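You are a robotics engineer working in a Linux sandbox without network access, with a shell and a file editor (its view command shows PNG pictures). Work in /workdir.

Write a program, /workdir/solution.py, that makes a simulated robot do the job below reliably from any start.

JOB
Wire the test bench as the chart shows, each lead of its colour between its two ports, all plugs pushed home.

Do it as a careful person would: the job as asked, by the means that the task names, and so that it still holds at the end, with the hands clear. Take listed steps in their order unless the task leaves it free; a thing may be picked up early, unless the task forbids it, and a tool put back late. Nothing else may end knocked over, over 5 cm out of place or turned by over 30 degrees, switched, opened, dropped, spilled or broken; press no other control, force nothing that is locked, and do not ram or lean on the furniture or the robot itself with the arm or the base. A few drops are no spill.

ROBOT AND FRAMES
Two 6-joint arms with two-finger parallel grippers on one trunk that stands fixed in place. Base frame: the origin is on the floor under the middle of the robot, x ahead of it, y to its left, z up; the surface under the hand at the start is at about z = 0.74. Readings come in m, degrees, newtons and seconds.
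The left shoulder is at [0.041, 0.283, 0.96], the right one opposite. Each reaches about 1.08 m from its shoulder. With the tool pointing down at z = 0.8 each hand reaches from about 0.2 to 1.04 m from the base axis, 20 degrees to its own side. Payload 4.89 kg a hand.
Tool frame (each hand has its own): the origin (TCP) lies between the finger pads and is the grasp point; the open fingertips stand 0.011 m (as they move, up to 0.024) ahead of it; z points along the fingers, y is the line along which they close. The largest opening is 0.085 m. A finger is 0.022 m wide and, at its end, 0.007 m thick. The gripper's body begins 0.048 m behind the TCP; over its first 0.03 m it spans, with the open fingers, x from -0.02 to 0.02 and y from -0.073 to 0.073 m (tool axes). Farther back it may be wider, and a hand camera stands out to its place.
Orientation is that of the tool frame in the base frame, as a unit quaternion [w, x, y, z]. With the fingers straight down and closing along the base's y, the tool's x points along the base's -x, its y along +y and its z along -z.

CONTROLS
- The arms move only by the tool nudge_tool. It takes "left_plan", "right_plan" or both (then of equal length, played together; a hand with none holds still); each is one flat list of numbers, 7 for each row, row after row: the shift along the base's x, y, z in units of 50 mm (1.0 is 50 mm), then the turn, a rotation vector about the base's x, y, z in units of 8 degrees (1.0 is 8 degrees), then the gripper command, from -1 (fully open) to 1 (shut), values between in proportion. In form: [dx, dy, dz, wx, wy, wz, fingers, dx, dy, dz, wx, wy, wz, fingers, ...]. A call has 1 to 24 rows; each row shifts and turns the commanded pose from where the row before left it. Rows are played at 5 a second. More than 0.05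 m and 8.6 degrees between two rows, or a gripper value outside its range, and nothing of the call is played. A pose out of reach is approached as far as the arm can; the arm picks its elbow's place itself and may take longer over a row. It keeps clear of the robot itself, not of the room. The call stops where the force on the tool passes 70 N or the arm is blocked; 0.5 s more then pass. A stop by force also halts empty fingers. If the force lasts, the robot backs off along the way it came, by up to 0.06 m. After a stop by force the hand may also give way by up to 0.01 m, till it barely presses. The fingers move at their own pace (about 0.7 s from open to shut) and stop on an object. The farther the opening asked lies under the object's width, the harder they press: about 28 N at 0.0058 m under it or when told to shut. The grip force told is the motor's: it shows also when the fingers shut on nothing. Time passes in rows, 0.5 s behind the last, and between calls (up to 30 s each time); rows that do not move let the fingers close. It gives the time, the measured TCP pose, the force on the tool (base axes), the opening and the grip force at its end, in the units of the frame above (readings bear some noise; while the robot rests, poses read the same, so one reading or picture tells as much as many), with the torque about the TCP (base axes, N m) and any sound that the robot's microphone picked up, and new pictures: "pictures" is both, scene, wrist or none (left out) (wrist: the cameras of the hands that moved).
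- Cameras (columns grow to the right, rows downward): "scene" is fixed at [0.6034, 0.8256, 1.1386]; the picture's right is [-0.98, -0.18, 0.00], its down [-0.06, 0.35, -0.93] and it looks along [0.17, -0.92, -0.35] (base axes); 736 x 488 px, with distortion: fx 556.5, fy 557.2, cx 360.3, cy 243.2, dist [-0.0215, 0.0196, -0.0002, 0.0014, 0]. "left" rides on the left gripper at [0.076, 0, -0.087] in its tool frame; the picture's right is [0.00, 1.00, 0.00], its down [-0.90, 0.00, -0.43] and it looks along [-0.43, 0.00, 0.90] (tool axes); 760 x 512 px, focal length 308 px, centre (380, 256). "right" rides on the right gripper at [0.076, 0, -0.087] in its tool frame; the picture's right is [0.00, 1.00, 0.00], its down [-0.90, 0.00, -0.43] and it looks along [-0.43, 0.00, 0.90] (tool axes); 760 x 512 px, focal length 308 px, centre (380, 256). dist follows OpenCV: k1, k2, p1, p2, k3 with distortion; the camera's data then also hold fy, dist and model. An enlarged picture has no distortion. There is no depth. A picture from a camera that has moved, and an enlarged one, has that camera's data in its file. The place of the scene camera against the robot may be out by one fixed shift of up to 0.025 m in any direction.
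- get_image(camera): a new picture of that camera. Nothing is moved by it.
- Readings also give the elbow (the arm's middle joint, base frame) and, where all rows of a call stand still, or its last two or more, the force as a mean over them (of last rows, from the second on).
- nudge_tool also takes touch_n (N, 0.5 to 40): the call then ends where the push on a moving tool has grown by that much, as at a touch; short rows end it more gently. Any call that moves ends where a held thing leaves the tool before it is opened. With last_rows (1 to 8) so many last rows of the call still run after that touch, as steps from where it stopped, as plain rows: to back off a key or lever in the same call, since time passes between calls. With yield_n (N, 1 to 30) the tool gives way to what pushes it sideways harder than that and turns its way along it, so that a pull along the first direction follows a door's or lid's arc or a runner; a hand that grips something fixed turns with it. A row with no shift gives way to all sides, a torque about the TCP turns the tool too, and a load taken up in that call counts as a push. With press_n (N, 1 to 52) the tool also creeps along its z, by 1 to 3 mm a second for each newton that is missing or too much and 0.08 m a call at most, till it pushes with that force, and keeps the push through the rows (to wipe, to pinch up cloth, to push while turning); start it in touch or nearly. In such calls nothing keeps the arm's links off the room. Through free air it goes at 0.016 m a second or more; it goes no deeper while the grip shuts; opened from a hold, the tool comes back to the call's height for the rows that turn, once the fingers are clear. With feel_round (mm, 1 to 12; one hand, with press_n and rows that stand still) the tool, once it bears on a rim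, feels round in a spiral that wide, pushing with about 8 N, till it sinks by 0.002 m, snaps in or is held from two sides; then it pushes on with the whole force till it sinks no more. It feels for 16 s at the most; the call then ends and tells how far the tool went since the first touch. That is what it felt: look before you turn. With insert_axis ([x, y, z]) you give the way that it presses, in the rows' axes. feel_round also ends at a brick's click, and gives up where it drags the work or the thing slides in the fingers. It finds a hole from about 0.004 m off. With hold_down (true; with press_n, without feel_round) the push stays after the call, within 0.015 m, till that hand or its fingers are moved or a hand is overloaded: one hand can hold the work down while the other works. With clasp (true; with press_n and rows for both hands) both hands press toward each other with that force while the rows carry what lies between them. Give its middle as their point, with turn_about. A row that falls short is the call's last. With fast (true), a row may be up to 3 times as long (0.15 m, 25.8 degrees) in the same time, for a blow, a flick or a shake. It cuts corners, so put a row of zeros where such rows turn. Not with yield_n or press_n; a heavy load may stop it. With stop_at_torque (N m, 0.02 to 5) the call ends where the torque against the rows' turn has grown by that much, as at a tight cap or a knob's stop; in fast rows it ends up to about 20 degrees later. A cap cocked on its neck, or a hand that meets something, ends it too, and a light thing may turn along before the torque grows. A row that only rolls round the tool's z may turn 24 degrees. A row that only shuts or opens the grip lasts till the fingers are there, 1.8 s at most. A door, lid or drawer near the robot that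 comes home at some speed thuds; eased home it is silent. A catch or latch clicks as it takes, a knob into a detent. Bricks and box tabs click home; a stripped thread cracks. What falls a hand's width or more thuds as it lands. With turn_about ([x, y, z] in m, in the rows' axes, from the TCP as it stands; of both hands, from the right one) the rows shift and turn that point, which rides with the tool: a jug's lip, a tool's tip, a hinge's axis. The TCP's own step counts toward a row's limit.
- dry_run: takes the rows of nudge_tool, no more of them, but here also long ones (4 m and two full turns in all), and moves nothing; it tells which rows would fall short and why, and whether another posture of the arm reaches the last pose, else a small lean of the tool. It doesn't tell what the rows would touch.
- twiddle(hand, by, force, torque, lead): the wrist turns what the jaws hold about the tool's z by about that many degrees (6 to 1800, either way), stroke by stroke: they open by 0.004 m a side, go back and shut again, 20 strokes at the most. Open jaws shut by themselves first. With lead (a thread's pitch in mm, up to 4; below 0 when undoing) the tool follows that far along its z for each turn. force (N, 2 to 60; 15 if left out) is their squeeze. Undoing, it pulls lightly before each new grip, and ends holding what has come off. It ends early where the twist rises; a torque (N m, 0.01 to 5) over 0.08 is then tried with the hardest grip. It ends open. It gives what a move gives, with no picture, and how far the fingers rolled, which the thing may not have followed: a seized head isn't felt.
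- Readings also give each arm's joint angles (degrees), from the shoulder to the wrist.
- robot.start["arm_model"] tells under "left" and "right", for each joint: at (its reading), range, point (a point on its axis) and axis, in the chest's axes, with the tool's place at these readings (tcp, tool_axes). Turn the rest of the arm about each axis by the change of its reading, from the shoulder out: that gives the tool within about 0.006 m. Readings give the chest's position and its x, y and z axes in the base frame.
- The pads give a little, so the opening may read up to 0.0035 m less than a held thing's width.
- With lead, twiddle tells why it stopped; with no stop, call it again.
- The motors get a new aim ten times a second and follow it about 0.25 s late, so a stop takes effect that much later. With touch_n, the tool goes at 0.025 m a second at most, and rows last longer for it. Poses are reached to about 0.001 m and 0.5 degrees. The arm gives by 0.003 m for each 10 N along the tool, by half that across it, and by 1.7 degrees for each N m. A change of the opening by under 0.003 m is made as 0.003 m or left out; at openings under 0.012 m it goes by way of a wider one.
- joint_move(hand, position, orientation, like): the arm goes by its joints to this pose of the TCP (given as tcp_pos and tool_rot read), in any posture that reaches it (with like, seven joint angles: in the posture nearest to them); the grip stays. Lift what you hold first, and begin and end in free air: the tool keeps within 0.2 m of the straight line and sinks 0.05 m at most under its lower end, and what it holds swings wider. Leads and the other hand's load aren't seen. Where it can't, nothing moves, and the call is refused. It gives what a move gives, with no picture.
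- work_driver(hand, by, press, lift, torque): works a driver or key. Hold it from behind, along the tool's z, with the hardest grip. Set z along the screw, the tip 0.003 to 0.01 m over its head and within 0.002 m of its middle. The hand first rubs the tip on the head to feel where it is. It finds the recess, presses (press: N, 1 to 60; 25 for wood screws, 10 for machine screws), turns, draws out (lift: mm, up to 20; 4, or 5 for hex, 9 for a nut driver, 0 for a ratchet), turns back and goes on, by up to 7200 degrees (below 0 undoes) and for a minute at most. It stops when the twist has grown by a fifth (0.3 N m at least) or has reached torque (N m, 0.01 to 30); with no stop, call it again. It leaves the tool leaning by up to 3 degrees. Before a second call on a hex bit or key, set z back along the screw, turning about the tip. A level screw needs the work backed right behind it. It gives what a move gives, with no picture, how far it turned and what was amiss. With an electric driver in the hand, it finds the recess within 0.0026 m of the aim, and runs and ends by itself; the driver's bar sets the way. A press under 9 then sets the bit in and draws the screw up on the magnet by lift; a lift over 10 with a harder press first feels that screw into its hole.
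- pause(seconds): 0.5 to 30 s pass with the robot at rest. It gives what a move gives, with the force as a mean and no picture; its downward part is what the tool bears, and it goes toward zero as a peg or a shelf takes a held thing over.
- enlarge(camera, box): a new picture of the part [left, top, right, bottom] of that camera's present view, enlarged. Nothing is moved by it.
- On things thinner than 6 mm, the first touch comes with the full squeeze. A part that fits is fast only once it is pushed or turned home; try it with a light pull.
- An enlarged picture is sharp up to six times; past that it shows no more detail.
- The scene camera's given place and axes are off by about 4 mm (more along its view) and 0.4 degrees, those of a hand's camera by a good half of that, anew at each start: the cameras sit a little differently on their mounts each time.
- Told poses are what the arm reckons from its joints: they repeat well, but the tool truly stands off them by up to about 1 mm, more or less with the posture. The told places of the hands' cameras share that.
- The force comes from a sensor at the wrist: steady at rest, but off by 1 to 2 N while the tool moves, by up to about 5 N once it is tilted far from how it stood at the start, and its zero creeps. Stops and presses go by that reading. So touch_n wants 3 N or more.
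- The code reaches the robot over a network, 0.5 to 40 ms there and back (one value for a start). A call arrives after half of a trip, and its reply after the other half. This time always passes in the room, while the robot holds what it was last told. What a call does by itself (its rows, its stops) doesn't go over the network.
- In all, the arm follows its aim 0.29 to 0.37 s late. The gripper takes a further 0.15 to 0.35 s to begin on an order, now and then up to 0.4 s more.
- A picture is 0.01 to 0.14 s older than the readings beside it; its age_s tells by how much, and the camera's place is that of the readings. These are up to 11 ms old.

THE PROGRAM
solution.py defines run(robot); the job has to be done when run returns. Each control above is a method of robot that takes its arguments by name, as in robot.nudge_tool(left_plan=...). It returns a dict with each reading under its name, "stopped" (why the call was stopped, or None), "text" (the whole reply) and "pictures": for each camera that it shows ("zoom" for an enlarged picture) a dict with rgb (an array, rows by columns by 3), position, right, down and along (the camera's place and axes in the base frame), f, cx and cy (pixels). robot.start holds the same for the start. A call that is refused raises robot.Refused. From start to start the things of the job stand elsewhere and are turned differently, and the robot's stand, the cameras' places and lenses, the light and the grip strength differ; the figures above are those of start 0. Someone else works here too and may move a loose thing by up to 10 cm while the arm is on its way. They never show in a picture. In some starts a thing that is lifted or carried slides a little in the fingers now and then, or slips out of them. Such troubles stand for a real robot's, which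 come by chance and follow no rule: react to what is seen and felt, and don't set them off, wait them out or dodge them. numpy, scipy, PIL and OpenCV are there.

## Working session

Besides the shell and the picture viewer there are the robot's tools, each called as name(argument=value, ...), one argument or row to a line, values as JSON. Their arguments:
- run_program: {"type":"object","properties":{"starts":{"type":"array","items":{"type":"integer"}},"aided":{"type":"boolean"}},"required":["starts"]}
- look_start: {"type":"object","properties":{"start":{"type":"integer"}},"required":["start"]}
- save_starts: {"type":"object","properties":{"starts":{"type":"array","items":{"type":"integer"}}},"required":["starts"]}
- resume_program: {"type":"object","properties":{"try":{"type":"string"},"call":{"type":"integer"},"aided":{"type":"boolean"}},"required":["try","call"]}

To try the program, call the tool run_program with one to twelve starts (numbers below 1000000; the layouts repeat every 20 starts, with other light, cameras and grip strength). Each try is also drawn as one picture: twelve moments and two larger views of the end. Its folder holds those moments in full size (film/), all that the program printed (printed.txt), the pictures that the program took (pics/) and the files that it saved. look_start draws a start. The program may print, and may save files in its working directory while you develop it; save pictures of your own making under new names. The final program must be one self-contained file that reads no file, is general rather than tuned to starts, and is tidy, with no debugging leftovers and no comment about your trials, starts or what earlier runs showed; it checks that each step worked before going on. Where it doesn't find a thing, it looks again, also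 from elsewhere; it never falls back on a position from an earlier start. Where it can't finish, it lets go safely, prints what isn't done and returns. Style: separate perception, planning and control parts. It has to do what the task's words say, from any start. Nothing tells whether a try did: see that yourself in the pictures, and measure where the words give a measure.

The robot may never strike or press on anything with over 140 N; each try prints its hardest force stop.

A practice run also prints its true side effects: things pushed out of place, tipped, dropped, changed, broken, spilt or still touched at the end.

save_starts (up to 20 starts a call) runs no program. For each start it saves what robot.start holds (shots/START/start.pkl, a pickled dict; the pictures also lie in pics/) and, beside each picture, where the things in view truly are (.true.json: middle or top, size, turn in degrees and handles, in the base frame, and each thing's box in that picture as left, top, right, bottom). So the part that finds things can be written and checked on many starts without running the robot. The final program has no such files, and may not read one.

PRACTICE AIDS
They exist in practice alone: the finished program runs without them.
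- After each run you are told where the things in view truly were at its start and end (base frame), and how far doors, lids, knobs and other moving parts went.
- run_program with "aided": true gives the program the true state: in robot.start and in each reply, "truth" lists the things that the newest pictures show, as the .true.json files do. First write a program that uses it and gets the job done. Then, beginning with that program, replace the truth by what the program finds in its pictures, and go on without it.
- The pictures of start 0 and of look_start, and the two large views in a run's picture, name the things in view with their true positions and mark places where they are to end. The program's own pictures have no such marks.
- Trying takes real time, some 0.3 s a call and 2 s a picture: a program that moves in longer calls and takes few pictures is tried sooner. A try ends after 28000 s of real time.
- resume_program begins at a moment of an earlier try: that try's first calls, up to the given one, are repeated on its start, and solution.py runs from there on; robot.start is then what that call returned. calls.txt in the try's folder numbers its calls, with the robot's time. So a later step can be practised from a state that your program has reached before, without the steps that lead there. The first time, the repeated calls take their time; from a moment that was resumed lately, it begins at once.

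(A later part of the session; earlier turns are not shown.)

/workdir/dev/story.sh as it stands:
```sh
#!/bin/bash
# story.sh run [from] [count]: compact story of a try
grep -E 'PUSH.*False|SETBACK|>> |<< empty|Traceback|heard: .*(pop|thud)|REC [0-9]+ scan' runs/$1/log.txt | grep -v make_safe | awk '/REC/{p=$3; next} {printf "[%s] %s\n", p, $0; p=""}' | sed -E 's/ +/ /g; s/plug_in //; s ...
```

```bash
cd /workdir; python3 dev/scans.py 024_start58206:40,52,62,74,84,100,110,120 -c 2 -s 0.55; cat dev/lib.py; cat src/30_leads.py
```

```text
import pickle,sys,time,glob,os
for _f in sorted(glob.glob('/workdir/src/*.py')): exec(compile(open(_f).read(),_f,'exec'))
np.set_printoptions(precision=4,suppress=True,linewidth=220)
def load(f):
    run=os.path.dirname(os.path.dirname(f))
    class U(pickle.Unpickler):
        def persistent_load(s,p):
            t,d=p
            if t=='Arm': return d
            if t=='PlugType': return {k.name:k for k in (WIDE,NARROW,TEST)}[d]
            o=object.__new__(globals()[t]); o.__dict__.update(d)
            if t=='View': o.rgb=cv2.imread(run+'/'+d['_f'])[...,::-1].astype(np.float32)*np.float32(d.get('_g',1)); o._p=run+'/'+d['_f']
            return o
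    return U(open(f,'rb')).load()
def recs(run,name): return sorted(glob.glob(f'/workdir/runs/{run}/rec/*_{name}.pkl'))
def tag(f): p=f.split('/'); return p[-3].replace('start','')+':'+p[-1][:4]
def sheet(ims,cols,out='/tmp/a.png',scale=1.0):
    h=max(i.shape[0] for i in ims); w=max(i.shape[1] for i in ims)
    M=np.zeros((-(-len(ims)//cols)*h,cols*w,3),np.uint8)
    for k,i in enumerate(ims): M[k//cols*h:k//cols*h+i.shape[0],k%cols*w:k%cols*w+i.shape[1]]=np.clip(i,0,255)[...,::-1]
    if scale!=1: M=cv2.resize(M,None,fx=scale,fy=scale,interpolation=cv2.INTER_AREA)
    cv2.imwrite(out,M)
def text(im,t,at=(3,14),c=(255,0,0),s=0.45):
    im=np.ascontiguousarray(np.clip(im,0,255).astype(np.uint8)); cv2.putText(im,t,at,0,s,c,1,cv2.LINE_AA); return im
def draw_scan(sc,views,scale=1.0,masks=False):
    rgb,_=sc.grid.picture(views); rgb=rgb.clip(0,255)
    if masks:
        rgb=np.full_like(rgb,110)*sc.valid[...,None]
        for c,m in sc.masks.items(): rgb[m>0]=LEAD_RGB[c]
    im=np.ascontiguousarray(cv2.resize(rgb[::-1,::-1],None,fx=scale,fy=scale,interpolation=cv2.INTER_AREA).astype(np.uint8))
    def px(p): 
        q=(p[1::-1]-sc.grid.low[::-1])/sc.grid.step; return (int((rgb.shape[1]-1-q[0])*scale),int((rgb.shape[0]-1-q[1])*scale))
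    for p in sc.plugs:
        cv2.line(im,px(p.position),px(p.point(0.02)),(255,0,255),1)
        cv2.putText(im,'%s%s%.2f'%(p.colour[:3] if p.colour!='white' else '',p.kind.name[0].upper() if p.colour=='white' else '',p.score),tuple(np.array(px(p.position))+(-18,-9)),0,0.4,(0,255,0) if masks else (0,0,0),1,cv2.LINE_AA)
    draw_scan.px=px
    return im
import types
def state(run,n):
    """planner, links, scan, views at scan record n"""
    f=[f for f in recs(run,'scan') if int(os.path.basename(f)[:4])==n][0]; a=load(f); sc=Scan(*a)
    g=[g for g in recs(run,'state') if int(os.path.basename(g)[:4])>n][0]; links,tried=load(g)
    frame=load(recs(run,'survey')[0])[2]; s=int(run.split('start')[1])%20
    d=pickle.load(open(f'/workdir/shots/{s}/start.pkl','rb'))
    b=a[1]; b.ports=sorted((p for l in links for p in l.ports),key=lambda p:-p.position[1])
    P=Planner(b,[types.SimpleNamespace(side=c,kinematics=Kinematics(d,c,frame)) for c in ('left','right')]); P.tried=tried; b.links=links
    for p in b.ports:
        if getattr(p,'seat',0): p.filled=True
    return P,links,sc,a[0]
def pl(p): return '%s %s (%.3f,%.3f,%.0f)' % (p.colour, p.kind.name, *p.position[:2], p.yaw)
# ======================================================================================
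# Perception: the leads on the table
# ======================================================================================

def table_shading(rgb, table, valid, blur):
    """What the bare table would look like at each pixel, with the soft shadows on it."""
    bare = ndimage.binary_erosion((unlike_table(rgb, table) < 1.0) & valid, iterations=2).astype(np.float32)
    small = cv2.resize(np.dstack([rgb * bare[..., None], bare]), None, fx=0.125, fy=0.125,
                       interpolation=cv2.INTER_AREA)
    mixed = smooth(small, blur / 8) + 0.01 * smooth(small, blur / 2) + 1e-5 * np.append(table, 1.0)
    return cv2.resize((mixed[..., :3] / mixed[..., 3:]).astype(np.float32), rgb.shape[1::-1])


def lead_masks(rgb, shading):
    """For each colour of lead, the pixels that have it."""
    logs = np.log((rgb + 4.0) / (shading + 4.0))
    green, blue = logs[..., 1] - logs[..., 0], logs[..., 2] - logs[..., 0]
    masks = {"red": green < -0.6, "yellow": (green > -0.6) & (blue < -0.7), "blue": blue > 0.28}
    warm = ndimage.binary_opening(masks["red"] | masks["yellow"])
    plain = ~ndimage.binary_dilation(warm, iterations=2) & (blue < 0.15)
    masks["white"] = plain & (logs[..., 0] - 1.5 * blue > 0.45) & (logs[..., 2] > -0.25)
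    masks["black"] = plain & (logs[..., 2] + 1.5 * blue < -0.7) & (logs[..., 2] < -0.25)
    return masks


class Scan:
    """What lies on the table, from views out of one place."""

    def __init__(self, views, bench, low, high, step):
        self.grid, self.eye = Grid(low, high, step, z=0.003), views[0].eye
        rgb, seen = self.grid.picture(views)
        rgb = smooth(rgb, 0.7)
        points = self.grid.points
        over_devices = points + (self.eye - points) * DEVICE_HEIGHT / self.eye[2]
        self.valid = (ndimage.binary_erosion(seen, iterations=3) & (bench.edge_distance(points) > 0.003)
                      & (points[..., 1] > bench.right + 0.006)
                      & ~bench.in_row(points, 0.007) & ~bench.in_row(over_devices))
        table = table_colour(rgb[self.valid])
        shading = table_shading(rgb, TABLE_RGB if table is None else table, self.valid, 0.008 / step)
        self.masks = {colour: ndimage.binary_opening(mask & self.valid).astype(np.float32)
                      for colour, mask in lead_masks(rgb, shading).items()}
        self.taken = np.max(list(self.masks.values()), axis=0)
        self.clutter = smooth(self.taken, 0.02 / step)
        self.lightness = np.log(rgb[..., 0] + 4.0)
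        self.plugs = [plug for colour in self.masks for plug in self.find_plugs(colour)]

    def apparent(self, points):
        """Where points at any height show on the raster."""
        return self.eye + (points - self.eye) * (self.eye[2] - self.grid.z) / (self.eye[2] - points[..., 2:])

    def plug_likeness(self, layer, kind, middles, yaws):
        """How well a layer shows a plug's body at each of these places and yaws, its cable behind."""
        forward, sideways = heading(yaws)[:, None], heading(yaws + 90.0)[:, None]
        lean = (middles.mean(0) - self.eye) * kind.height / 2 / self.eye[2]
        length = kind.length / 2 + 0.6 * np.abs(forward @ lean)[..., None]
        width = kind.width / 2 + 0.6 * np.abs(sideways @ lean)[..., None]

        def cover(along, beyond, across, aside):
            along, beyond, across, aside = (np.ravel(part)[:, None] for part in
                                            np.broadcast_arrays(along, beyond, across, aside))
            offsets = forward * (along * length + beyond) + sideways * (across * width + aside)
            return self.grid.read(layer, self.apparent(middles)[:, None, None] + offsets).mean(-1)

        sides, spread = np.array([[-1.0], [1.0]]), np.linspace(-0.7, 0.7, 5)
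        body = (cover(spread, 0.0, sides, -0.001 * sides) + cover(sides, -0.001 * sides, spread, 0.0)) / 2
        flanks = cover(spread, 0.0, sides, 0.002 * sides)
        shoulders = cover(-1.0, np.array([-0.002, -0.005]), 0.0, sides * (kind.width / 2 + 0.0005))
        cable = cover(-1.0, -np.arange(0.002, 0.026, 0.003), 0.0, 0.0)
        ahead = cover(1.0, kind.tip_length + np.array([0.002, 0.005, 0.008]), 0.0, 0.001 * sides)
        cheeks = cover(1.0, np.array([0.002, 0.004]), sides, 0.0)
        return body + 0.4 * (cable - 1) - 0.5 * flanks - 0.25 * (shoulders + cheeks) - 0.15 * ahead

    def fit_plug(self, colour, layer, kind, middle):
        """The plug of that kind that fits best near a place."""
        yaw, middle = 0.0, np.array([*middle[:2], kind.height / 2])
        for reach, turn, count in ((0.006, 180.0, 48), (0.002, 8.0, 9), (0.0007, 2.0, 5)):
            span = np.linspace(-reach, reach, 7)
            middles = middle + np.array(list(itertools.product(span, span, [0.0])))
            yaws = yaw + np.linspace(-turn, turn, count)
            scores = self.plug_likeness(layer, kind, middles, yaws)
            best, best_yaw = np.unravel_index(scores.argmax(), scores.shape)
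            middle, yaw = middles[best], yaws[best_yaw]
        return Plug(colour, kind, middle, wrap(yaw), float(scores.max()))

    def find_plugs(self, colour):
        mask, step = self.masks[colour], self.grid.step
        kinds = (WIDE, NARROW) if colour == "white" else (TEST,)
        solid = cv2.morphologyEx(mask, cv2.MORPH_CLOSE, np.ones((3, 3)))
        depth = smooth(cv2.distanceTransform(solid.astype(np.uint8), cv2.DIST_L2, 5), 0.002 / step) * step
        peaks = (depth == ndimage.maximum_filter(depth, int(0.012 / step))) & (depth > 0.19 * kinds[-1].width)
        layer = smooth(solid, 0.0007 / step)
        fits = [self.fit_plug(colour, layer, kind, middle) for middle in self.grid.points[peaks] for kind in kinds]
        plugs = []
        for plug in sorted(fits, key=lambda plug: -plug.score):
            if plug.score > 0.45 and all(np.linalg.norm(plug.position - other.position) > 0.012 for other in plugs):
                plugs.append(plug)
        return plugs

    def shows(self, points):
        return bool(np.all(self.grid.read(self.valid.astype(np.float32), points) > 0.5))

    def clutter_at(self, point):
        return float(self.grid.read(self.clutter, point, 0.05))

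    def taken_share(self, low, high):
        """The share of a rectangle of the table that things take up."""
        return float(self.grid.read(self.taken, Grid(low, high, 0.001).points).mean())

    def crowding(self, plug):
        """The share of the fingers' places beside a plug that other things take up."""
        sideways = heading(plug.yaw + 90.0)
        lean = abs((plug.position - self.eye) @ sideways) / self.eye[2] * plug.kind.height / 2
        across = plug.kind.width / 2 + np.linspace(lean + 0.002, 0.012, 12)
        points = (plug.position + np.linspace(-0.014, 0.010, 13)[:, None, None] * heading(plug.yaw)
                  + np.concatenate([across, -across])[:, None] * sideways)
        return float(self.grid.read(self.taken, self.apparent(points)).mean())

    def follow_cable(self, colour, start, yaw):
        """The likeliest courses of a cable from a point on.

        Yields for each step the length so far, and the courses' points, last yaws and costs.
        """
        stride, turns = 0.005, np.arange(-18.0, 19.0, 4.5)
        mask = self.masks[colour]
        layer = np.maximum(smooth(mask, 0.001 / self.grid.step), 0.6 * (self.taken - mask))
        shifts = np.linspace(-0.003, 0.003, 7)[:, None] * heading(yaw + 90.0)
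        courses = (self.apparent(start) + shifts)[:, None]
        yaws, costs = np.full(len(courses), float(yaw)), np.zeros(len(courses))
        for count in range(1, int(1.25 * CABLE_LENGTH / stride)):
            yaws = (yaws[:, None] + turns).ravel()
            parents = np.repeat(np.arange(len(courses)), len(turns))
            ends = courses[parents, -1] + stride * heading(yaws)
            missing = 1.0 - self.grid.read(layer, np.stack([ends, ends - stride / 2 * heading(yaws)])).mean(0)
            costs = (costs[:, None] + (turns / 25.0) ** 2).ravel() + 3.0 * missing ** 2
            order = np.argsort(costs)
            cells = np.column_stack([ends[order, :2] / 0.0015, yaws[order] / 9.0]).round()
            kept = order[np.sort(np.unique(cells, axis=0, return_index=True)[1])[:600]]
            courses = np.concatenate([courses[parents[kept]], ends[kept, None]], axis=1)
            yaws, costs = yaws[kept], costs[kept]
            yield count * stride, courses, yaws, costs

    def trace(self, colour, start, yaw, plugs):
        """For each of these plugs, how unlikely it is to end the cable that leaves a point, and by which course."""
        doubts, best = np.full(len(plugs), np.inf), [None] * len(plugs)
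        for length, courses, yaws, costs in self.follow_cable(colour, start, yaw):
            for number, plug in enumerate(plugs):
                total = (costs + (np.linalg.norm(courses[:, -1] - self.apparent(plug.cable_end), axis=1) / 0.004) ** 2
                         + (wrap(yaws - plug.yaw) / 20.0) ** 2 + ((length - CABLE_LENGTH) / 0.015) ** 2)
                if total.min() < doubts[number]:
                    doubts[number], best[number] = total.min(), courses[total.argmin()]
        return doubts, best

    def course(self, plug, length):
        """Points of the cable behind a plug, as far as it shows within that length."""
        for covered, courses, _, costs in self.follow_cable(plug.colour, plug.cable_end, plug.yaw + 180.0):
            if covered > length or costs.min() > 14.0:
                break
            course = courses[costs.argmin()]
        return course[self.grid.read(self.masks[plug.colour], course) > 0.5]

    def passes_under(self, lead):
        """The points of a lead near which another cable breaks it: by its colour or, if both are white, its shadow."""
        colour = lead.plugs[0].colour
        if colour == "white":
            breaks = (ndimage.grey_closing(ndimage.maximum_filter(self.lightness, 5), 11) - self.lightness) / 0.11
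        else:
            breaks = 2.0 * smooth(self.taken - self.masks[colour], 0.7)
        line = ndimage.gaussian_filter1d(ndimage.zoom(lead.line, (8, 1), order=1), 4, axis=0, mode="nearest")[56:-56]
        span = 40
        if len(line) <= span:
            return np.zeros((0, 3))
        across = np.cross(UP, unit(np.gradient(line, axis=0)))
        band = self.grid.read(breaks, line[:, None] + np.linspace(-0.0021, 0.0021, 15)[:, None] * across[:, None])
        # For each stretch of the line, the highest break on the easiest way through it.
        barrier = band[:-span]
        for ahead in range(1, span):
            barrier = np.maximum(band[ahead:ahead - span], ndimage.minimum_filter1d(barrier, 3, axis=1))
        return line[span // 2:-span // 2][barrier.min(1) > 1.0]

    def leads(self, colours):
        """The loose leads of these colours."""
        plugs = sorted((plug for plug in self.plugs if plug.colour in colours), key=lambda plug: -plug.score)
        pairs = []
        for number, plug in enumerate(plugs):
            others = [other for other in plugs[(number + 1) * (plug.kind is TEST):]
                      if other.colour == plug.colour and other.kind is not WIDE]
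            if plug.kind is not NARROW and others:
                for other, doubt, course in zip(others, *self.trace(plug.colour, plug.cable_end, plug.yaw + 180.0,
                                                                    others)):
                    pairs.append((2.0 - plug.score - other.score if plug.kind is TEST else doubt,
                                  Lead([plug, other], np.concatenate([plug.line, course, other.line[::-1]]))))
        leads = []
        for doubt, lead in sorted(pairs, key=lambda pair: pair[0]):
            if doubt < 12.0 and all(end in plugs for end in lead.plugs):
                leads.append(lead)
                plugs = [plug for plug in plugs if plug not in lead.plugs]
        leads += [Lead([plug], np.concatenate([plug.line, self.course(plug, CABLE_LENGTH)]))
                  for plug in plugs if plug.score > 0.55]
        for lead in leads:
            points = self.passes_under(lead)[:, None, :2]
            lead.under = [other for other in leads if other is not lead
                          and np.any(np.linalg.norm(points - other.line[:, :2], axis=-1) < 0.004)]
        return leads

    def loose_end(self, link):
        """The plug at the free end of a lead whose other end is home, or None if that is in doubt."""
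        port, = link.open_ports
        plugs = [plug for plug in self.plugs if (plug.colour, plug.kind) == (link.colour, port.kind)]
        if port.kind is TEST:
            return max(plugs, key=lambda plug: plug.score, default=None)
        plugs = [plug for plug in plugs if not any(plug.matches(other, 0.008, 12.0) for other in link.strangers)]
        if not plugs:
            return None
        doubts = np.minimum(self.trace(link.colour, link.other(port).cable_end, 180.0, plugs)[0], 30.0)
        doubts += [8.0 * (0.95 - plug.score) + min(np.linalg.norm(plug.position - link.landing) / 0.04, 4.0) - 4.0
                   for plug in plugs]
        least, second = np.sort(np.append(doubts, 30.0))[:2]
        return plugs[doubts.argmin()] if least < min(12.0, second - 4.0) else None
```

View /tmp/a.png

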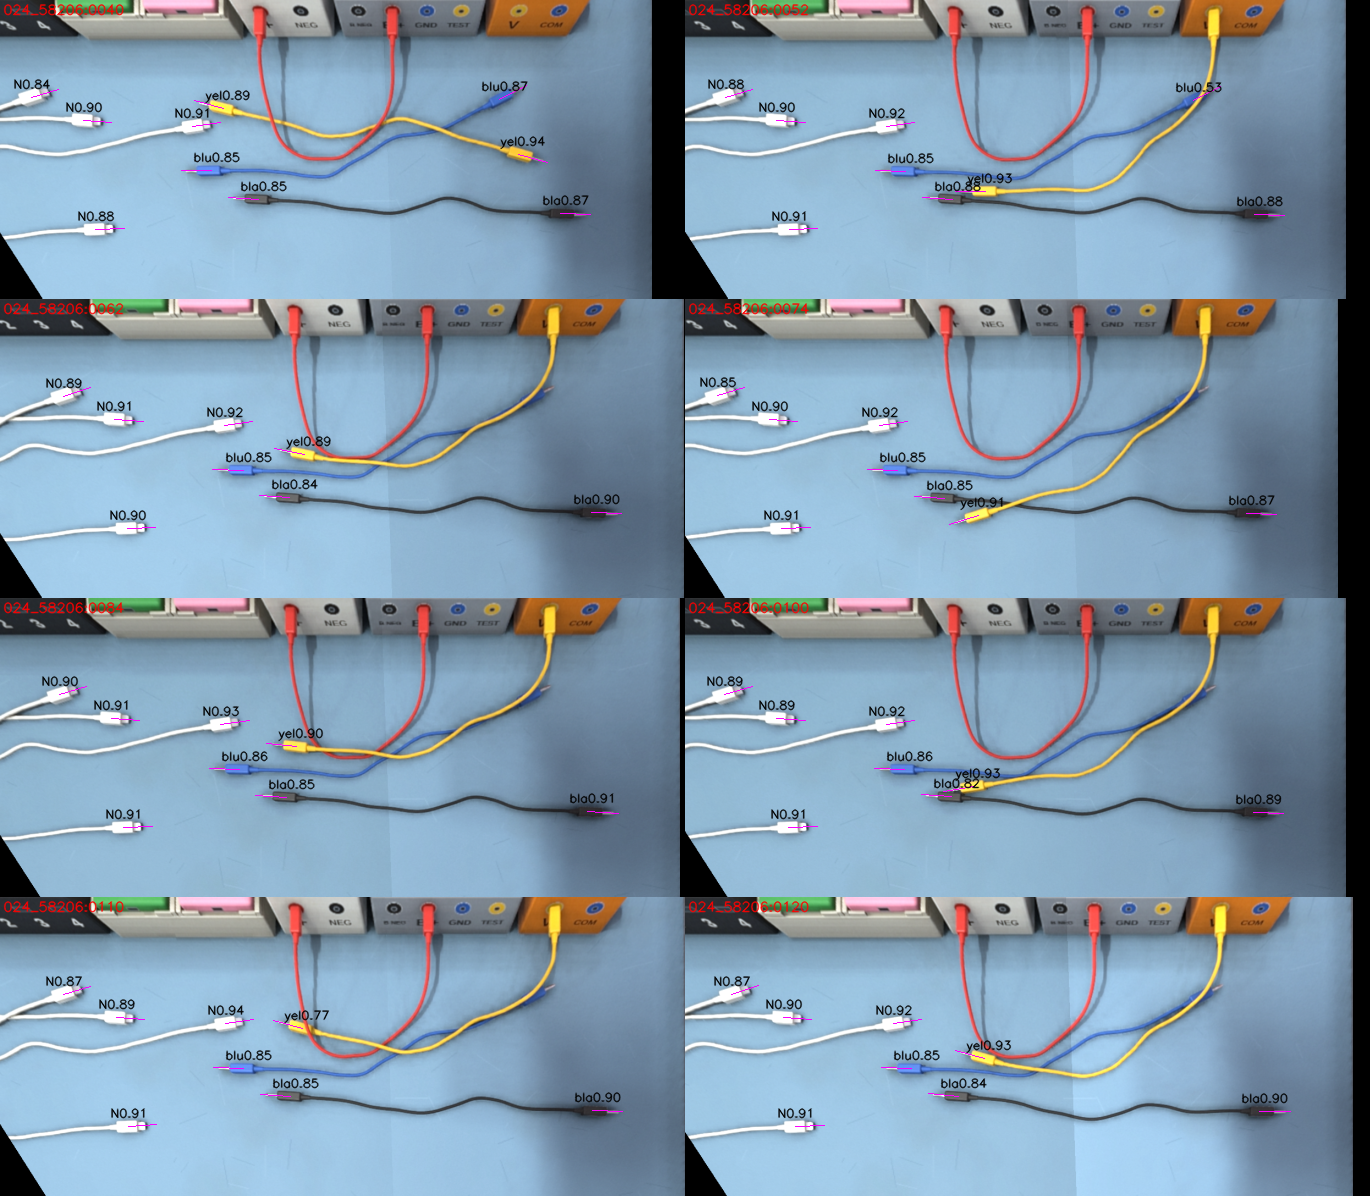

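```bash
cd /workdir; for r in runs/019_* runs/022_* runs/024_*; do b=$(basename $r); echo "$b resets $(grep -c 'RESET' $r/log.txt) clear $(grep -c '>> clear' $r/log.txt) rake $(grep -c '>> rake' $r/log.txt) setb $(grep -c 'SETBACK' $r/log.txt)"; done; for s in 102 305 4413; do echo == $s; dev/story.sh 024_start$s | grep -E 'ANCHOR|!!|RESET|clear|rake|heard|PUSH'; done
```

```text
019_start143715 resets 1 clear 1 rake 0 setb 1
019_start265512 resets 0 clear 2 rake 0 setb 0
019_start356719 resets 0 clear 2 rake 0 setb 0
019_start412907 resets 2 clear 2 rake 0 setb 0
019_start58206 resets 0 clear 0 rake 0 setb 1
019_start731204 resets 1 clear 0 rake 0 setb 0
019_start870016 resets 0 clear 1 rake 1 setb 0
019_start990010 resets 0 clear 0 rake 0 setb 0
022_start102 resets 2 clear 2 rake 0 setb 3
022_start305 resets 0 clear 1 rake 0 setb 36
022_start58206 resets 0 clear 0 rake 1 setb 0
022_start77702 resets 0 clear 2 rake 0 setb 2
022_start900004 resets 0 clear 0 rake 0 setb 39
022_start900009 resets 0 clear 1 rake 0 setb 3
022_start900011 resets 1 clear 0 rake 2 setb 5
022_start900018 resets 1 clear 1 rake 0 setb 3
024_start102 resets 0 clear 2 rake 0 setb 1
024_start305 resets 1 clear 1 rake 0 setb 0
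024_start4413 resets 0 clear 2 rake 1 setb 0
024_start58206 resets 20 clear 2 rake 2 setb 1
024_start900011 resets 1 clear 1 rake 2 setb 3
024_start900016 resets 0 clear 1 rake 1 setb 3
== 102
[104] 427 >> clear left wide (0.817,0.337,83) -> [0.7176 0.3575] yaw 80 ANCHOR white narrow (0.747,-0.106,-99)
[164] 902 PUSH left wide False from [-4.9 0. 0. ] to [5.8 0.1 0.2] port [0.9054 0.0064 0.04 ] tilt 33 prot 5.3
[] 907 !! the plug did not stay in its port
[198] 1046 >> clear left narrow (0.726,0.255,93) -> [0.6586 0.2765] yaw 100
== 305
[68] 282 >> right RESET -> the right black socket landing [ 0.697 -0.0443 0. ]
[] 291 mv r t295 21 [ 0.841 -0.2792 0.0617] -0.0 20.0 -0.2 F [-1. 0.5 0.2] gap 0.0099 heard: pop
[114] 474 >> clear left wide (0.785,0.312,87) -> [0.7326 0.0875] yaw 80 ANCHOR white narrow (0.754,-0.091,-88)
== 4413
[8] 42 >> rake right blue test (0.852,-0.199,92) from [ 0.8655 -0.1987 0.0263] to [ 0.8334 -0.1987 0.0263]
[108] 424 >> clear left wide (0.833,0.373,90) -> [ 0.6897 -0.3064] yaw -100
[114] 464 >> clear left wide (0.751,0.197,103) -> [0.7626 0.3615] yaw 80
```

```bash
cd /workdir; cat src/00_parts.py src/60_arm.py
```

```text
"""Wire the test bench: four charging leads and four test leads, sixteen plugs.

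The program surveys the bench with the hand cameras, reads from the chart which phone
belongs to which hub port, and then wires one lead after the other.  A lead is lifted
clear of the rest by one plug and laid down again so that its other end lies free; each
plug is measured in the fingers, lined up with its port and pushed until it snaps home.

All places are in the bench frame: x toward the devices, y along them to the left, z up
from the table top.  Lengths are in metres, angles in degrees.
"""
import contextlib
import functools
import itertools
import re
from dataclasses import dataclass, field, replace

import cv2
import numpy as np
from scipy import ndimage, optimize
from scipy.spatial.transform import Rotation


# ======================================================================================
# What is known of the parts and the robot
# ======================================================================================

@dataclass(frozen=True)
class PlugType:
    """A plug's body and metal tip.  Its frame: origin at the body's front, x along the tip."""
    name: str
    length: float
    width: float
    height: float
    tip_length: float
    tip_width: float
    tip_height: float


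WIDE = PlugType("wide", 0.024, 0.016, 0.008, 0.009, 0.012, 0.0045)
NARROW = PlugType("narrow", 0.022, 0.012, 0.0065, 0.0065, 0.00825, 0.0025)
TEST = PlugType("test", 0.026, 0.010, 0.009, 0.014, 0.0035, 0.0035)

SLEEVE_LENGTH = 0.009       # the strain relief behind a plug's body
CABLE_LENGTH = 0.295        # from sleeve to sleeve
LEAD_SPAN = 0.345           # of a stretched lead, from one plug's front to the other's middle
EDGE_RADIUS = 0.0015        # of a plug's body
PORT_PLAY = 0.0006          # between a tip and its hole, and also the width of the hole's rim
SOCKET_RING = 0.0075        # radius of the coloured ring round a test socket
PORT_HEIGHT = 0.040
DEVICE_HEIGHT = 0.061
PHONE_HEIGHT = 0.047
ROW_ENDS = (0.048, 0.032)   # how far the devices reach beyond the first and the last port
TABLE_HEIGHT = 0.74
WORKING_DEPTH = 0.28        # roughly, from the table's front edge to the devices

# Colours as they show beside a table top of colour TABLE_RGB.
TABLE_RGB = np.array([125.0, 157.0, 183.0])
LEAD_RGB = {"white": (235, 232, 232), "red": (200, 55, 52), "black": (42, 40, 43),
            "yellow": (220, 178, 62), "blue": (45, 85, 175)}
PHONE_RGB = {"red": (200, 55, 52), "yellow": (220, 178, 55), "green": (55, 150, 75),
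             "pink": (228, 150, 185)}
# Weights of the logarithms of red, green and blue in which a part stands out from the table.
CONTRASTS = {"white": (1, 0, -1), "red": (1, 0, -1), "yellow": (1, 0, -1), "metal": (1, 0, -1),
             "blue": (-1, 0, 0), "black": (0, 0, -1)}
TEST_COLOURS = ("red", "black", "yellow", "blue")

# The gripper, in the tool frame.
FULL_OPENING = 0.085
PAD_HALF_WIDTH = 0.011
PAD_THICKNESS = 0.0072
PAD_CORNER = 0.0052
TIP_REACH = 0.0243          # of nearly shut fingertips, ahead of the TCP
OPEN_TIP_REACH = 0.011
PIVOT_SETBACK = 0.018       # of the middle of the pads' hold behind a plug's front
CAMERA_PLACE = np.array([0.076, 0.0, -0.087])
CAMERA_AXES = np.array([[0.0, 1.0, 0.0], [-0.902, 0.0, -0.431], [-0.431, 0.0, 0.902]])
CAMERA_SIZE = (760, 512)
CAMERA_FOCAL = 308.5
CLEAR_ROWS = 296            # picture rows above the open fingers
ARM_GIVE = 0.0003           # metres for each newton
PARKING_PLACE = np.array([0.40, 0.33, 1.06])    # of the idle left hand, in the base frame


class Setback(Exception):
    """A step did not work; the hand is to let go and the job to go on from a fresh look."""


# ======================================================================================
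# Geometry
# ======================================================================================

FORWARD, LEFT, UP = np.eye(3)


def unit(vectors):
    return vectors / np.linalg.norm(vectors, axis=-1, keepdims=True)


def wrap(angle):
    return (angle + 180.0) % 360.0 - 180.0


def heading(yaw):
    """The level unit vector(s) of that yaw."""
    radians = np.radians(yaw)
    return np.stack([np.cos(radians), np.sin(radians), np.zeros_like(radians)], axis=-1)


def yaw_of(vector):
    return float(np.degrees(np.arctan2(vector[1], vector[0])))


def turned(yaw, pitch=0.0, roll=0.0):
    """Axes (columns) turned by yaw, rolled about the new x, then pitched nose down."""
    return Rotation.from_euler("ZXY", [yaw, roll, pitch], degrees=True).as_matrix()


@dataclass(frozen=True)
class Pose:
    """A place of the TCP.  The fingers lean by `tilt` toward `yaw`, with the camera behind."""
    position: np.ndarray
    yaw: float = 0.0
    tilt: float = 0.0
    roll: float = 0.0

    @property
    def axes(self):
        return turned(self.yaw, 180.0 - self.tilt, self.roll)

    def shifted(self, shift):
        return replace(self, position=self.position + shift)

    def at_height(self, z):
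        return replace(self, position=np.array([*self.position[:2], z]))

    def toward(self, other, share):
        def mix(a, b):
            return a + (b - a) * share
        return Pose(mix(self.position, other.position), mix(self.yaw, other.yaw),
                    mix(self.tilt, other.tilt), mix(self.roll, other.roll))


def placing(tool_point, place, yaw=0.0, tilt=0.0, roll=0.0):
    """The pose that brings a point of the tool to that place."""
    pose = Pose(np.asarray(place, float), yaw, tilt, roll)
    return pose.shifted(-pose.axes @ tool_point)


class Frame:
    """The bench frame, as seen from the robot's base frame."""

    def __init__(self, yaw):
        self.yaw = yaw
        self.axes = turned(yaw)

    def vector(self, base_vector):
        return np.asarray(base_vector, float) @ self.axes

    def point(self, base_point):
        return self.vector(base_point) - TABLE_HEIGHT * UP

    def to_base(self, vector):
        return self.axes @ vector


@dataclass(eq=False)
class Port:
    """A socket on a device's face, and whether a plug is home in it."""
    kind: PlugType
    position: np.ndarray
    rgb: np.ndarray
    score: float
    name: str = ""
    filled: bool = False

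    def ahead(self, distance):
        """The point that far in front of the port."""
        return self.position - distance * FORWARD

    @property
    def cable_end(self):
        """Where the cable leaves a plug that is home here."""
        return self.ahead(self.kind.length + SLEEVE_LENGTH)


@dataclass(eq=False)
class Link:
    """One line of the chart.

    While only one end is home, `landing` is where the other plug was laid, and `strangers`
    are the plugs that lay about before.
    """
    colour: str
    ports: tuple
    landing: np.ndarray = None
    strangers: list = field(default_factory=list)

    @property
    def open_ports(self):
        return [port for port in self.ports if not port.filled]

    def other(self, port):
        return self.ports[port is self.ports[0]]

    def covers(self, points, margin=0.0):
        """Whether any of these points of the table lies under the loop that the wired lead makes."""
        low, high = sorted(port.position[1] for port in self.ports)
        depth = 0.43 * np.sqrt(CABLE_LENGTH ** 2 - (high - low) ** 2)
        return bool(np.any((points[..., 0] > self.ports[0].cable_end[0] - depth - margin)
                           & (np.abs(points[..., 1] - (low + high) / 2) < (high - low) / 2 + 0.01 + margin)))

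    def __str__(self):
        return f"{self.colour} lead from {self.ports[0].name} to {self.ports[1].name}"


@dataclass
class Bench:
    """The table's front edge and ends, and the row of devices.  A wall adjoins the right end."""
    front: float
    right: float
    left: float
    face: float
    ports: list = field(default_factory=list)
    links: list = field(default_factory=list)

    @property
    def middle(self):
        return (self.left + self.right) / 2

    def edge_distance(self, points):
        """How far these points lie inside the table's open edges."""
        return np.minimum(points[..., 0] - self.front, self.left - points[..., 1])

    def in_row(self, points, margin=0.0):
        """Whether these points lie on or over the row of devices, or within that margin of it."""
        ends = [port.position[1] for port in self.ports]
        return ((points[..., 0] > self.face - margin) & (points[..., 1] < max(ends) + ROW_ENDS[0] + margin)
                & (points[..., 1] > min(ends) - ROW_ENDS[1] - margin))


@dataclass(eq=False)
class Plug:
    """A plug that lies on the table; `position` is the middle of its body."""
    colour: str
    kind: PlugType
    position: np.ndarray
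    yaw: float
    score: float

    def point(self, along):
        """The point of its axis that far ahead of the body's front."""
        return self.position + heading(self.yaw) * (self.kind.length / 2 + along)

    @property
    def cable_end(self):
        return self.point(-self.kind.length - SLEEVE_LENGTH)

    @property
    def line(self):
        """Points along it, from its front to its cable."""
        return np.linspace(self.point(0.0), self.cable_end, 7)

    def matches(self, other, distance, angle):
        return (self.colour == other.colour and abs(wrap(self.yaw - other.yaw)) < angle
                and np.linalg.norm(self.position - other.position) < distance)


@dataclass(eq=False)
class Lead:
    """A loose lead: the one or two plugs that were found of it, points along it, and the leads that lie on it."""
    plugs: list
    line: np.ndarray
    under: list = field(default_factory=list)

    @property
    def twin(self):
        """The lead that is twisted round this one, so that each lies on the other; or None."""
        return self.under[0] if len(self.under) == 1 and self.under[0].under == [self] else None


@dataclass
class Hold:
    """A plug in the fingers: its front in the tool frame, and the tool's tilt that makes it level."""
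    colour: str
    kind: PlugType
    front: np.ndarray
    tilt: float

    def pose_at(self, port, standoff, roll=0.0):
        """The pose that lines the plug up with a port, with its tip that far in front of it."""
        return placing(self.tip, port.ahead(standoff), 0.0, self.tilt, roll)

    @property
    def axis(self):
        return turned(0.0, self.tilt - 180.0) @ FORWARD

    @property
    def tip(self):
        return self.front + self.kind.tip_length * self.axis

    @property
    def protrusion(self):
        """How far the plug's body stands out ahead of the fingertips."""
        return (self.front - (-PAD_HALF_WIDTH, 0.0, TIP_REACH)) @ self.axis
# ======================================================================================
# Control: the arms
# ======================================================================================

def straight_steps(way, stride):
    count = int(np.linalg.norm(way) / stride) + 1
    return [(way / count, np.zeros(3))] * count


class Arm:
    """One arm with its gripper and camera."""

    def __init__(self, robot, side, frame):
        self.robot, self.side, self.reply = robot, side, robot.start
        self.opening = FULL_OPENING
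        self.mount_error, self.gains = np.zeros(4), np.ones(3)
        self.felt_heights, self.sounds = [], []
        self.set_frame(frame)

    def set_frame(self, frame):
        self.frame, self.kinematics = frame, Kinematics(self.robot.start, self.side, frame)

    def reading(self, name):
        return self.reply[f"{self.side}_{name}"]

    @property
    def level(self):
        """The height at which this arm's readings put the table top."""
        return float(np.median(self.felt_heights)) if self.felt_heights else 0.0

    @property
    def position(self):
        return self.frame.point(self.reading("tcp_pos")) - self.level * UP

    @property
    def axes(self):
        w, *xyz = self.reading("tool_rot")
        return self.frame.axes.T @ Rotation.from_quat([*xyz, w]).as_matrix()

    @property
    def pose(self):
        yaw, roll, pitch = Rotation.from_matrix(self.axes).as_euler("ZXY", degrees=True)
        return self.kinematics.unwound(Pose(self.position, yaw, wrap(180.0 - pitch), roll))

    @property
    def force(self):
        return self.frame.vector(self.reading("contact_force"))

    @property
    def gap(self):
        return self.reading("finger_gap")

    @property
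    def holds(self):
        return self.opening == 0.0 and self.gap > 0.0015

    def heard(self, sound):
        """How often that sound came since it was last asked for."""
        count = self.sounds.count(sound)
        self.sounds = [other for other in self.sounds if other != sound]
        return count

    def play(self, steps, rest=0, **options):
        """Play (shift, turn) steps and then so many rows at rest.  Tells whether all ran."""
        grip = float(1.0 - 2.0 * self.opening / FULL_OPENING)
        rows = [[*self.frame.to_base(shift) / 0.05, *self.frame.to_base(turn) / 8.0, grip]
                for shift, turn in steps + [(np.zeros(3), np.zeros(3))] * rest]
        for first in range(0, len(rows), 24):
            plan = [float(value) for row in rows[first:first + 24] for value in row]
            try:
                self.reply = self.robot.nudge_tool(**{f"{self.side}_plan": plan}, **options)
            except self.robot.Refused as refusal:
                raise Setback(f"a move was refused: {refusal}") from refusal
            for sounds in re.findall("heard: (.*)", self.reply["text"]):
                self.sounds += re.findall("[a-z]+", sounds)
            if "left the tool" in (self.reply["stopped"] or ""):
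                raise Setback("the lead slipped out of the fingers")
            if self.reply["stopped"]:
                return False
        return True

    def steps(self, poses, stride):
        """The steps that lead from the present pose through these."""
        steps, last = [], self.pose
        for goal in map(self.kinematics.unwound, poses):
            angle = abs(goal.yaw - last.yaw) + np.hypot(goal.tilt - last.tilt, goal.roll - last.roll)
            count = int(np.ceil(max(np.linalg.norm(goal.position - last.position) / stride, angle / 7.5)))
            stations = [last.toward(goal, share) for share in np.linspace(0.0, 1.0, count + 1)]
            steps += [(b.position - a.position,
                       Rotation.from_matrix(b.axes @ a.axes.T).as_rotvec(degrees=True))
                      for a, b in zip(stations, stations[1:])]
            last = goal
        return steps

    def move(self, *poses, stride=0.045, rest=1):
        if not self.play(self.steps(poses, stride), rest):
            raise Setback(f"the {self.side} arm was stopped: {self.reply['stopped']}")

    def shift(self, way, stride=0.02):
        """Move by that vector without any turn."""
        if not self.play(straight_steps(way, stride), rest=1):
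            raise Setback(f"the {self.side} arm was stopped: {self.reply['stopped']}")

    def feel(self, way, force, stride=0.002):
        """Move along that vector until the push has grown by that force.  Tells whether it did."""
        return not self.play(straight_steps(way, stride), touch_n=force)

    def set_opening(self, opening):
        self.opening = opening
        self.play([], rest=2)

    def let_go(self):
        """Open the fingers if they are shut, and draw them back."""
        if self.opening == 0.0:
            self.set_opening(self.gap + GRASP_PLAY)
        if self.position[2] < TRAVEL_HEIGHT:
            self.shift(-0.06 * self.axes[:, 2], stride=0.025)

    def view_of(self, reply, clear_rows=None):
        picture, = reply["pictures"].values()
        return View(picture, self.frame, clear_rows).corrected(self.axes @ self.mount_error[:3] - self.level * UP,
                                                               self.axes[:, 2] * self.mount_error[3], self.gains)

    def look(self):
        return self.view_of(self.robot.get_image(camera=self.side), CLEAR_ROWS)

    def zoom(self, middle, factor):
        """An enlarged view round that pixel."""
        half = np.array(CAMERA_SIZE) / (2 * factor)
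        middle = np.clip(middle, half, CAMERA_SIZE - half)
        box = [int(round(value)) for value in (*middle - half, *middle + half)]
        return self.view_of(self.robot.enlarge(camera=self.side, box=box))

    def zoom_at(self, point, factor):
        local = CAMERA_AXES @ ((point - self.position) @ self.axes - CAMERA_PLACE)
        return self.zoom(np.array(CAMERA_SIZE) / 2 + CAMERA_FOCAL * local[:2] / local[2], factor)


class Rig:
    """Both arms at the bench.  One works while the other is parked or holds a lead down."""

    def __init__(self, robot):
        self.arms = [Arm(robot, side, Frame(0.0)) for side in ("left", "right")]
        self.arm = None
        pictures = [robot.start["pictures"][arm.side] for arm in self.arms]
        self.frame = Frame(self.find_table(robot, pictures))
        for arm in self.arms:
            arm.set_frame(self.frame)
        self.bench, _ = measure_bench([View(picture, self.frame, CLEAR_ROWS) for picture in pictures])
        self.planner = Planner(self.bench, self.arms)

    def find_table(self, robot, pictures):
        """The yaw of the table's front edge.  Any further pictures that it takes are added to these."""
        for _ in range(3):
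            yaw = find_front_edge([View(picture, Frame(0.0), CLEAR_ROWS) for picture in pictures])
            if yaw is not None:
                return yaw
            for arm in self.arms:
                arm.move(replace(arm.pose, tilt=arm.pose.tilt + 10.0).shifted(0.04 * (UP - FORWARD)))
                pictures += robot.get_image(camera=arm.side)["pictures"].values()
        raise Setback("the table's front edge was not found")

    def go(self, goal):
        self.arm.move(*self.planner.route(self.arm, self.arm.pose, goal))

    def park(self, arm):
        place = PARKING_PLACE * (1.0, 1.0 if arm.side == "left" else -1.0, 1.0)
        arm.move(*self.planner.route(arm, arm.pose, Pose(self.frame.point(place), -self.frame.yaw)))

    def other(self, arm):
        return self.arms[arm is self.arms[0]]

    def use(self, arm):
        """Go on with this arm; the other one gets out of its way."""
        if arm is not self.arm:
            self.park(self.other(arm))
            self.arm = arm
            if not arm.mount_error.any():
                self.calibrate()
        return arm

    @contextlib.contextmanager
    def beside(self, helper):
        """Work with the other arm while this one keeps its hold; then it lets go and is parked."""
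        self.arm = self.other(helper)
        try:
            yield
        finally:
            helper.let_go()
            self.park(helper)

    def calibrate(self):
        """Measure how the camera sits and shows colours, with the open fingers against the bare table."""
        arm, bench = self.arm, self.bench
        own = np.clip(arm.position[1], bench.right + 0.3, bench.left - 0.15)
        fits = []
        for shift in (0.0, 0.06, -0.06):
            self.go(placing(CAMERA_PLACE, [bench.front - 0.02, own + shift, 0.21]))
            fits.append(measure_mount(arm.zoom((380, 345), 2.5), arm.position, arm.axes, arm.gap))
            if fits[-1][1] > 0.75:
                break
        arm.mount_error = max(fits, key=lambda fit: fit[1])[0]
        table = table_colour(smooth(arm.look().rgb, 1.5)[:CLEAR_ROWS])
        if table is not None:
            arm.gains = TABLE_RGB / table

    def look_from(self, eye, tilt, slack):
        arm, pose = self.planner.viewpoint(np.array(eye), tilt, slack, self.arm)
        self.use(arm).opening = FULL_OPENING
        self.go(pose)
        return arm

    def overlook(self, y):
        y = np.clip(y, self.bench.right + 0.2, self.bench.left - 0.1)
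        return self.look_from([self.bench.front + 0.02, y, 0.40], 6.0, 0.18)

    def face_ports(self, y, height):
        return self.look_from([self.bench.face - 0.21, y, height], 18.0, 0.24)

    def scan(self, y):
        arm, bench = self.overlook(y), self.bench
        views = [arm.zoom((column, 160), 1.9) for column in (200, 560)]
        y = views[0].eye[1]
        return Scan(views, bench, (bench.front, max(y - 0.45, bench.right)),
                    (bench.face + 0.04, min(y + 0.45, bench.left)), 0.0006)

    def survey_table(self):
        views = []
        for _ in range(3):
            views += [self.overlook(y).look() for y in (self.bench.left - 0.28, self.bench.right + 0.28)]
            self.bench, whole = measure_bench(views)
            self.planner.bench = self.bench
            if whole:
                return
        raise Setback("the ends of the table and the row of devices were not found")

    def survey_ports(self):
        bench, sightings = self.bench, []
        for height, margin in ((0.24, 0.13), (0.20, 0.06), (0.28, 0.10)):
            for y in np.linspace(bench.left - margin, bench.right + margin, 7):
                view = self.face_ports(y, height).zoom_at(np.array([bench.face, y, PORT_HEIGHT]), 3.8)
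                sightings += find_ports(view, bench)
            bench.ports = settle_ports(sightings)
            if [sum(port.kind is kind for port in bench.ports) for kind in (WIDE, NARROW, TEST)] == [4, 4, 8]:
                bench.face = float(np.median([port.position[0] for port in bench.ports]))
                return
        raise Setback("not all sixteen ports were found")

    def survey_chart(self):
        """The phones' colours in the order of the hub's ports."""
        bench = self.bench
        for shift, height in ((0.1, 0.33), (-0.1, 0.30), (0.3, 0.33), (0.0, 0.38), (-0.25, 0.33)):
            arm = self.look_from([bench.front + 0.05, bench.middle + shift, height], 47.0, 0.2)
            for column in (380, 190, 570):
                colours = read_chart(arm.zoom((column, 190), 2.0))
                if colours:
                    return colours
        raise Setback("the chart could not be read")

    def survey(self):
        """Find the ports, and the chart's lines between them."""
        self.survey_table()
        self.survey_ports()
        self.bench.links = chart_links(self.bench.ports, self.survey_chart())

    def empty_among(self, ports):
        """Those of these ports whose holes show from two places."""
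        for height, aside in ((0.24, 0.0), (0.19, 0.03)):
            empty, arm = [], None
            for port in ports:
                y = port.position[1]
                if arm is None or abs(arm.position[1] - y) > 0.11:
                    arm = self.face_ports(y + aside - 0.07, height)
                if locate_port(arm.zoom_at(port.position, 6.0), port, 0.004)[1] > 0.6:
                    empty.append(port)
            ports = empty
        return ports
```

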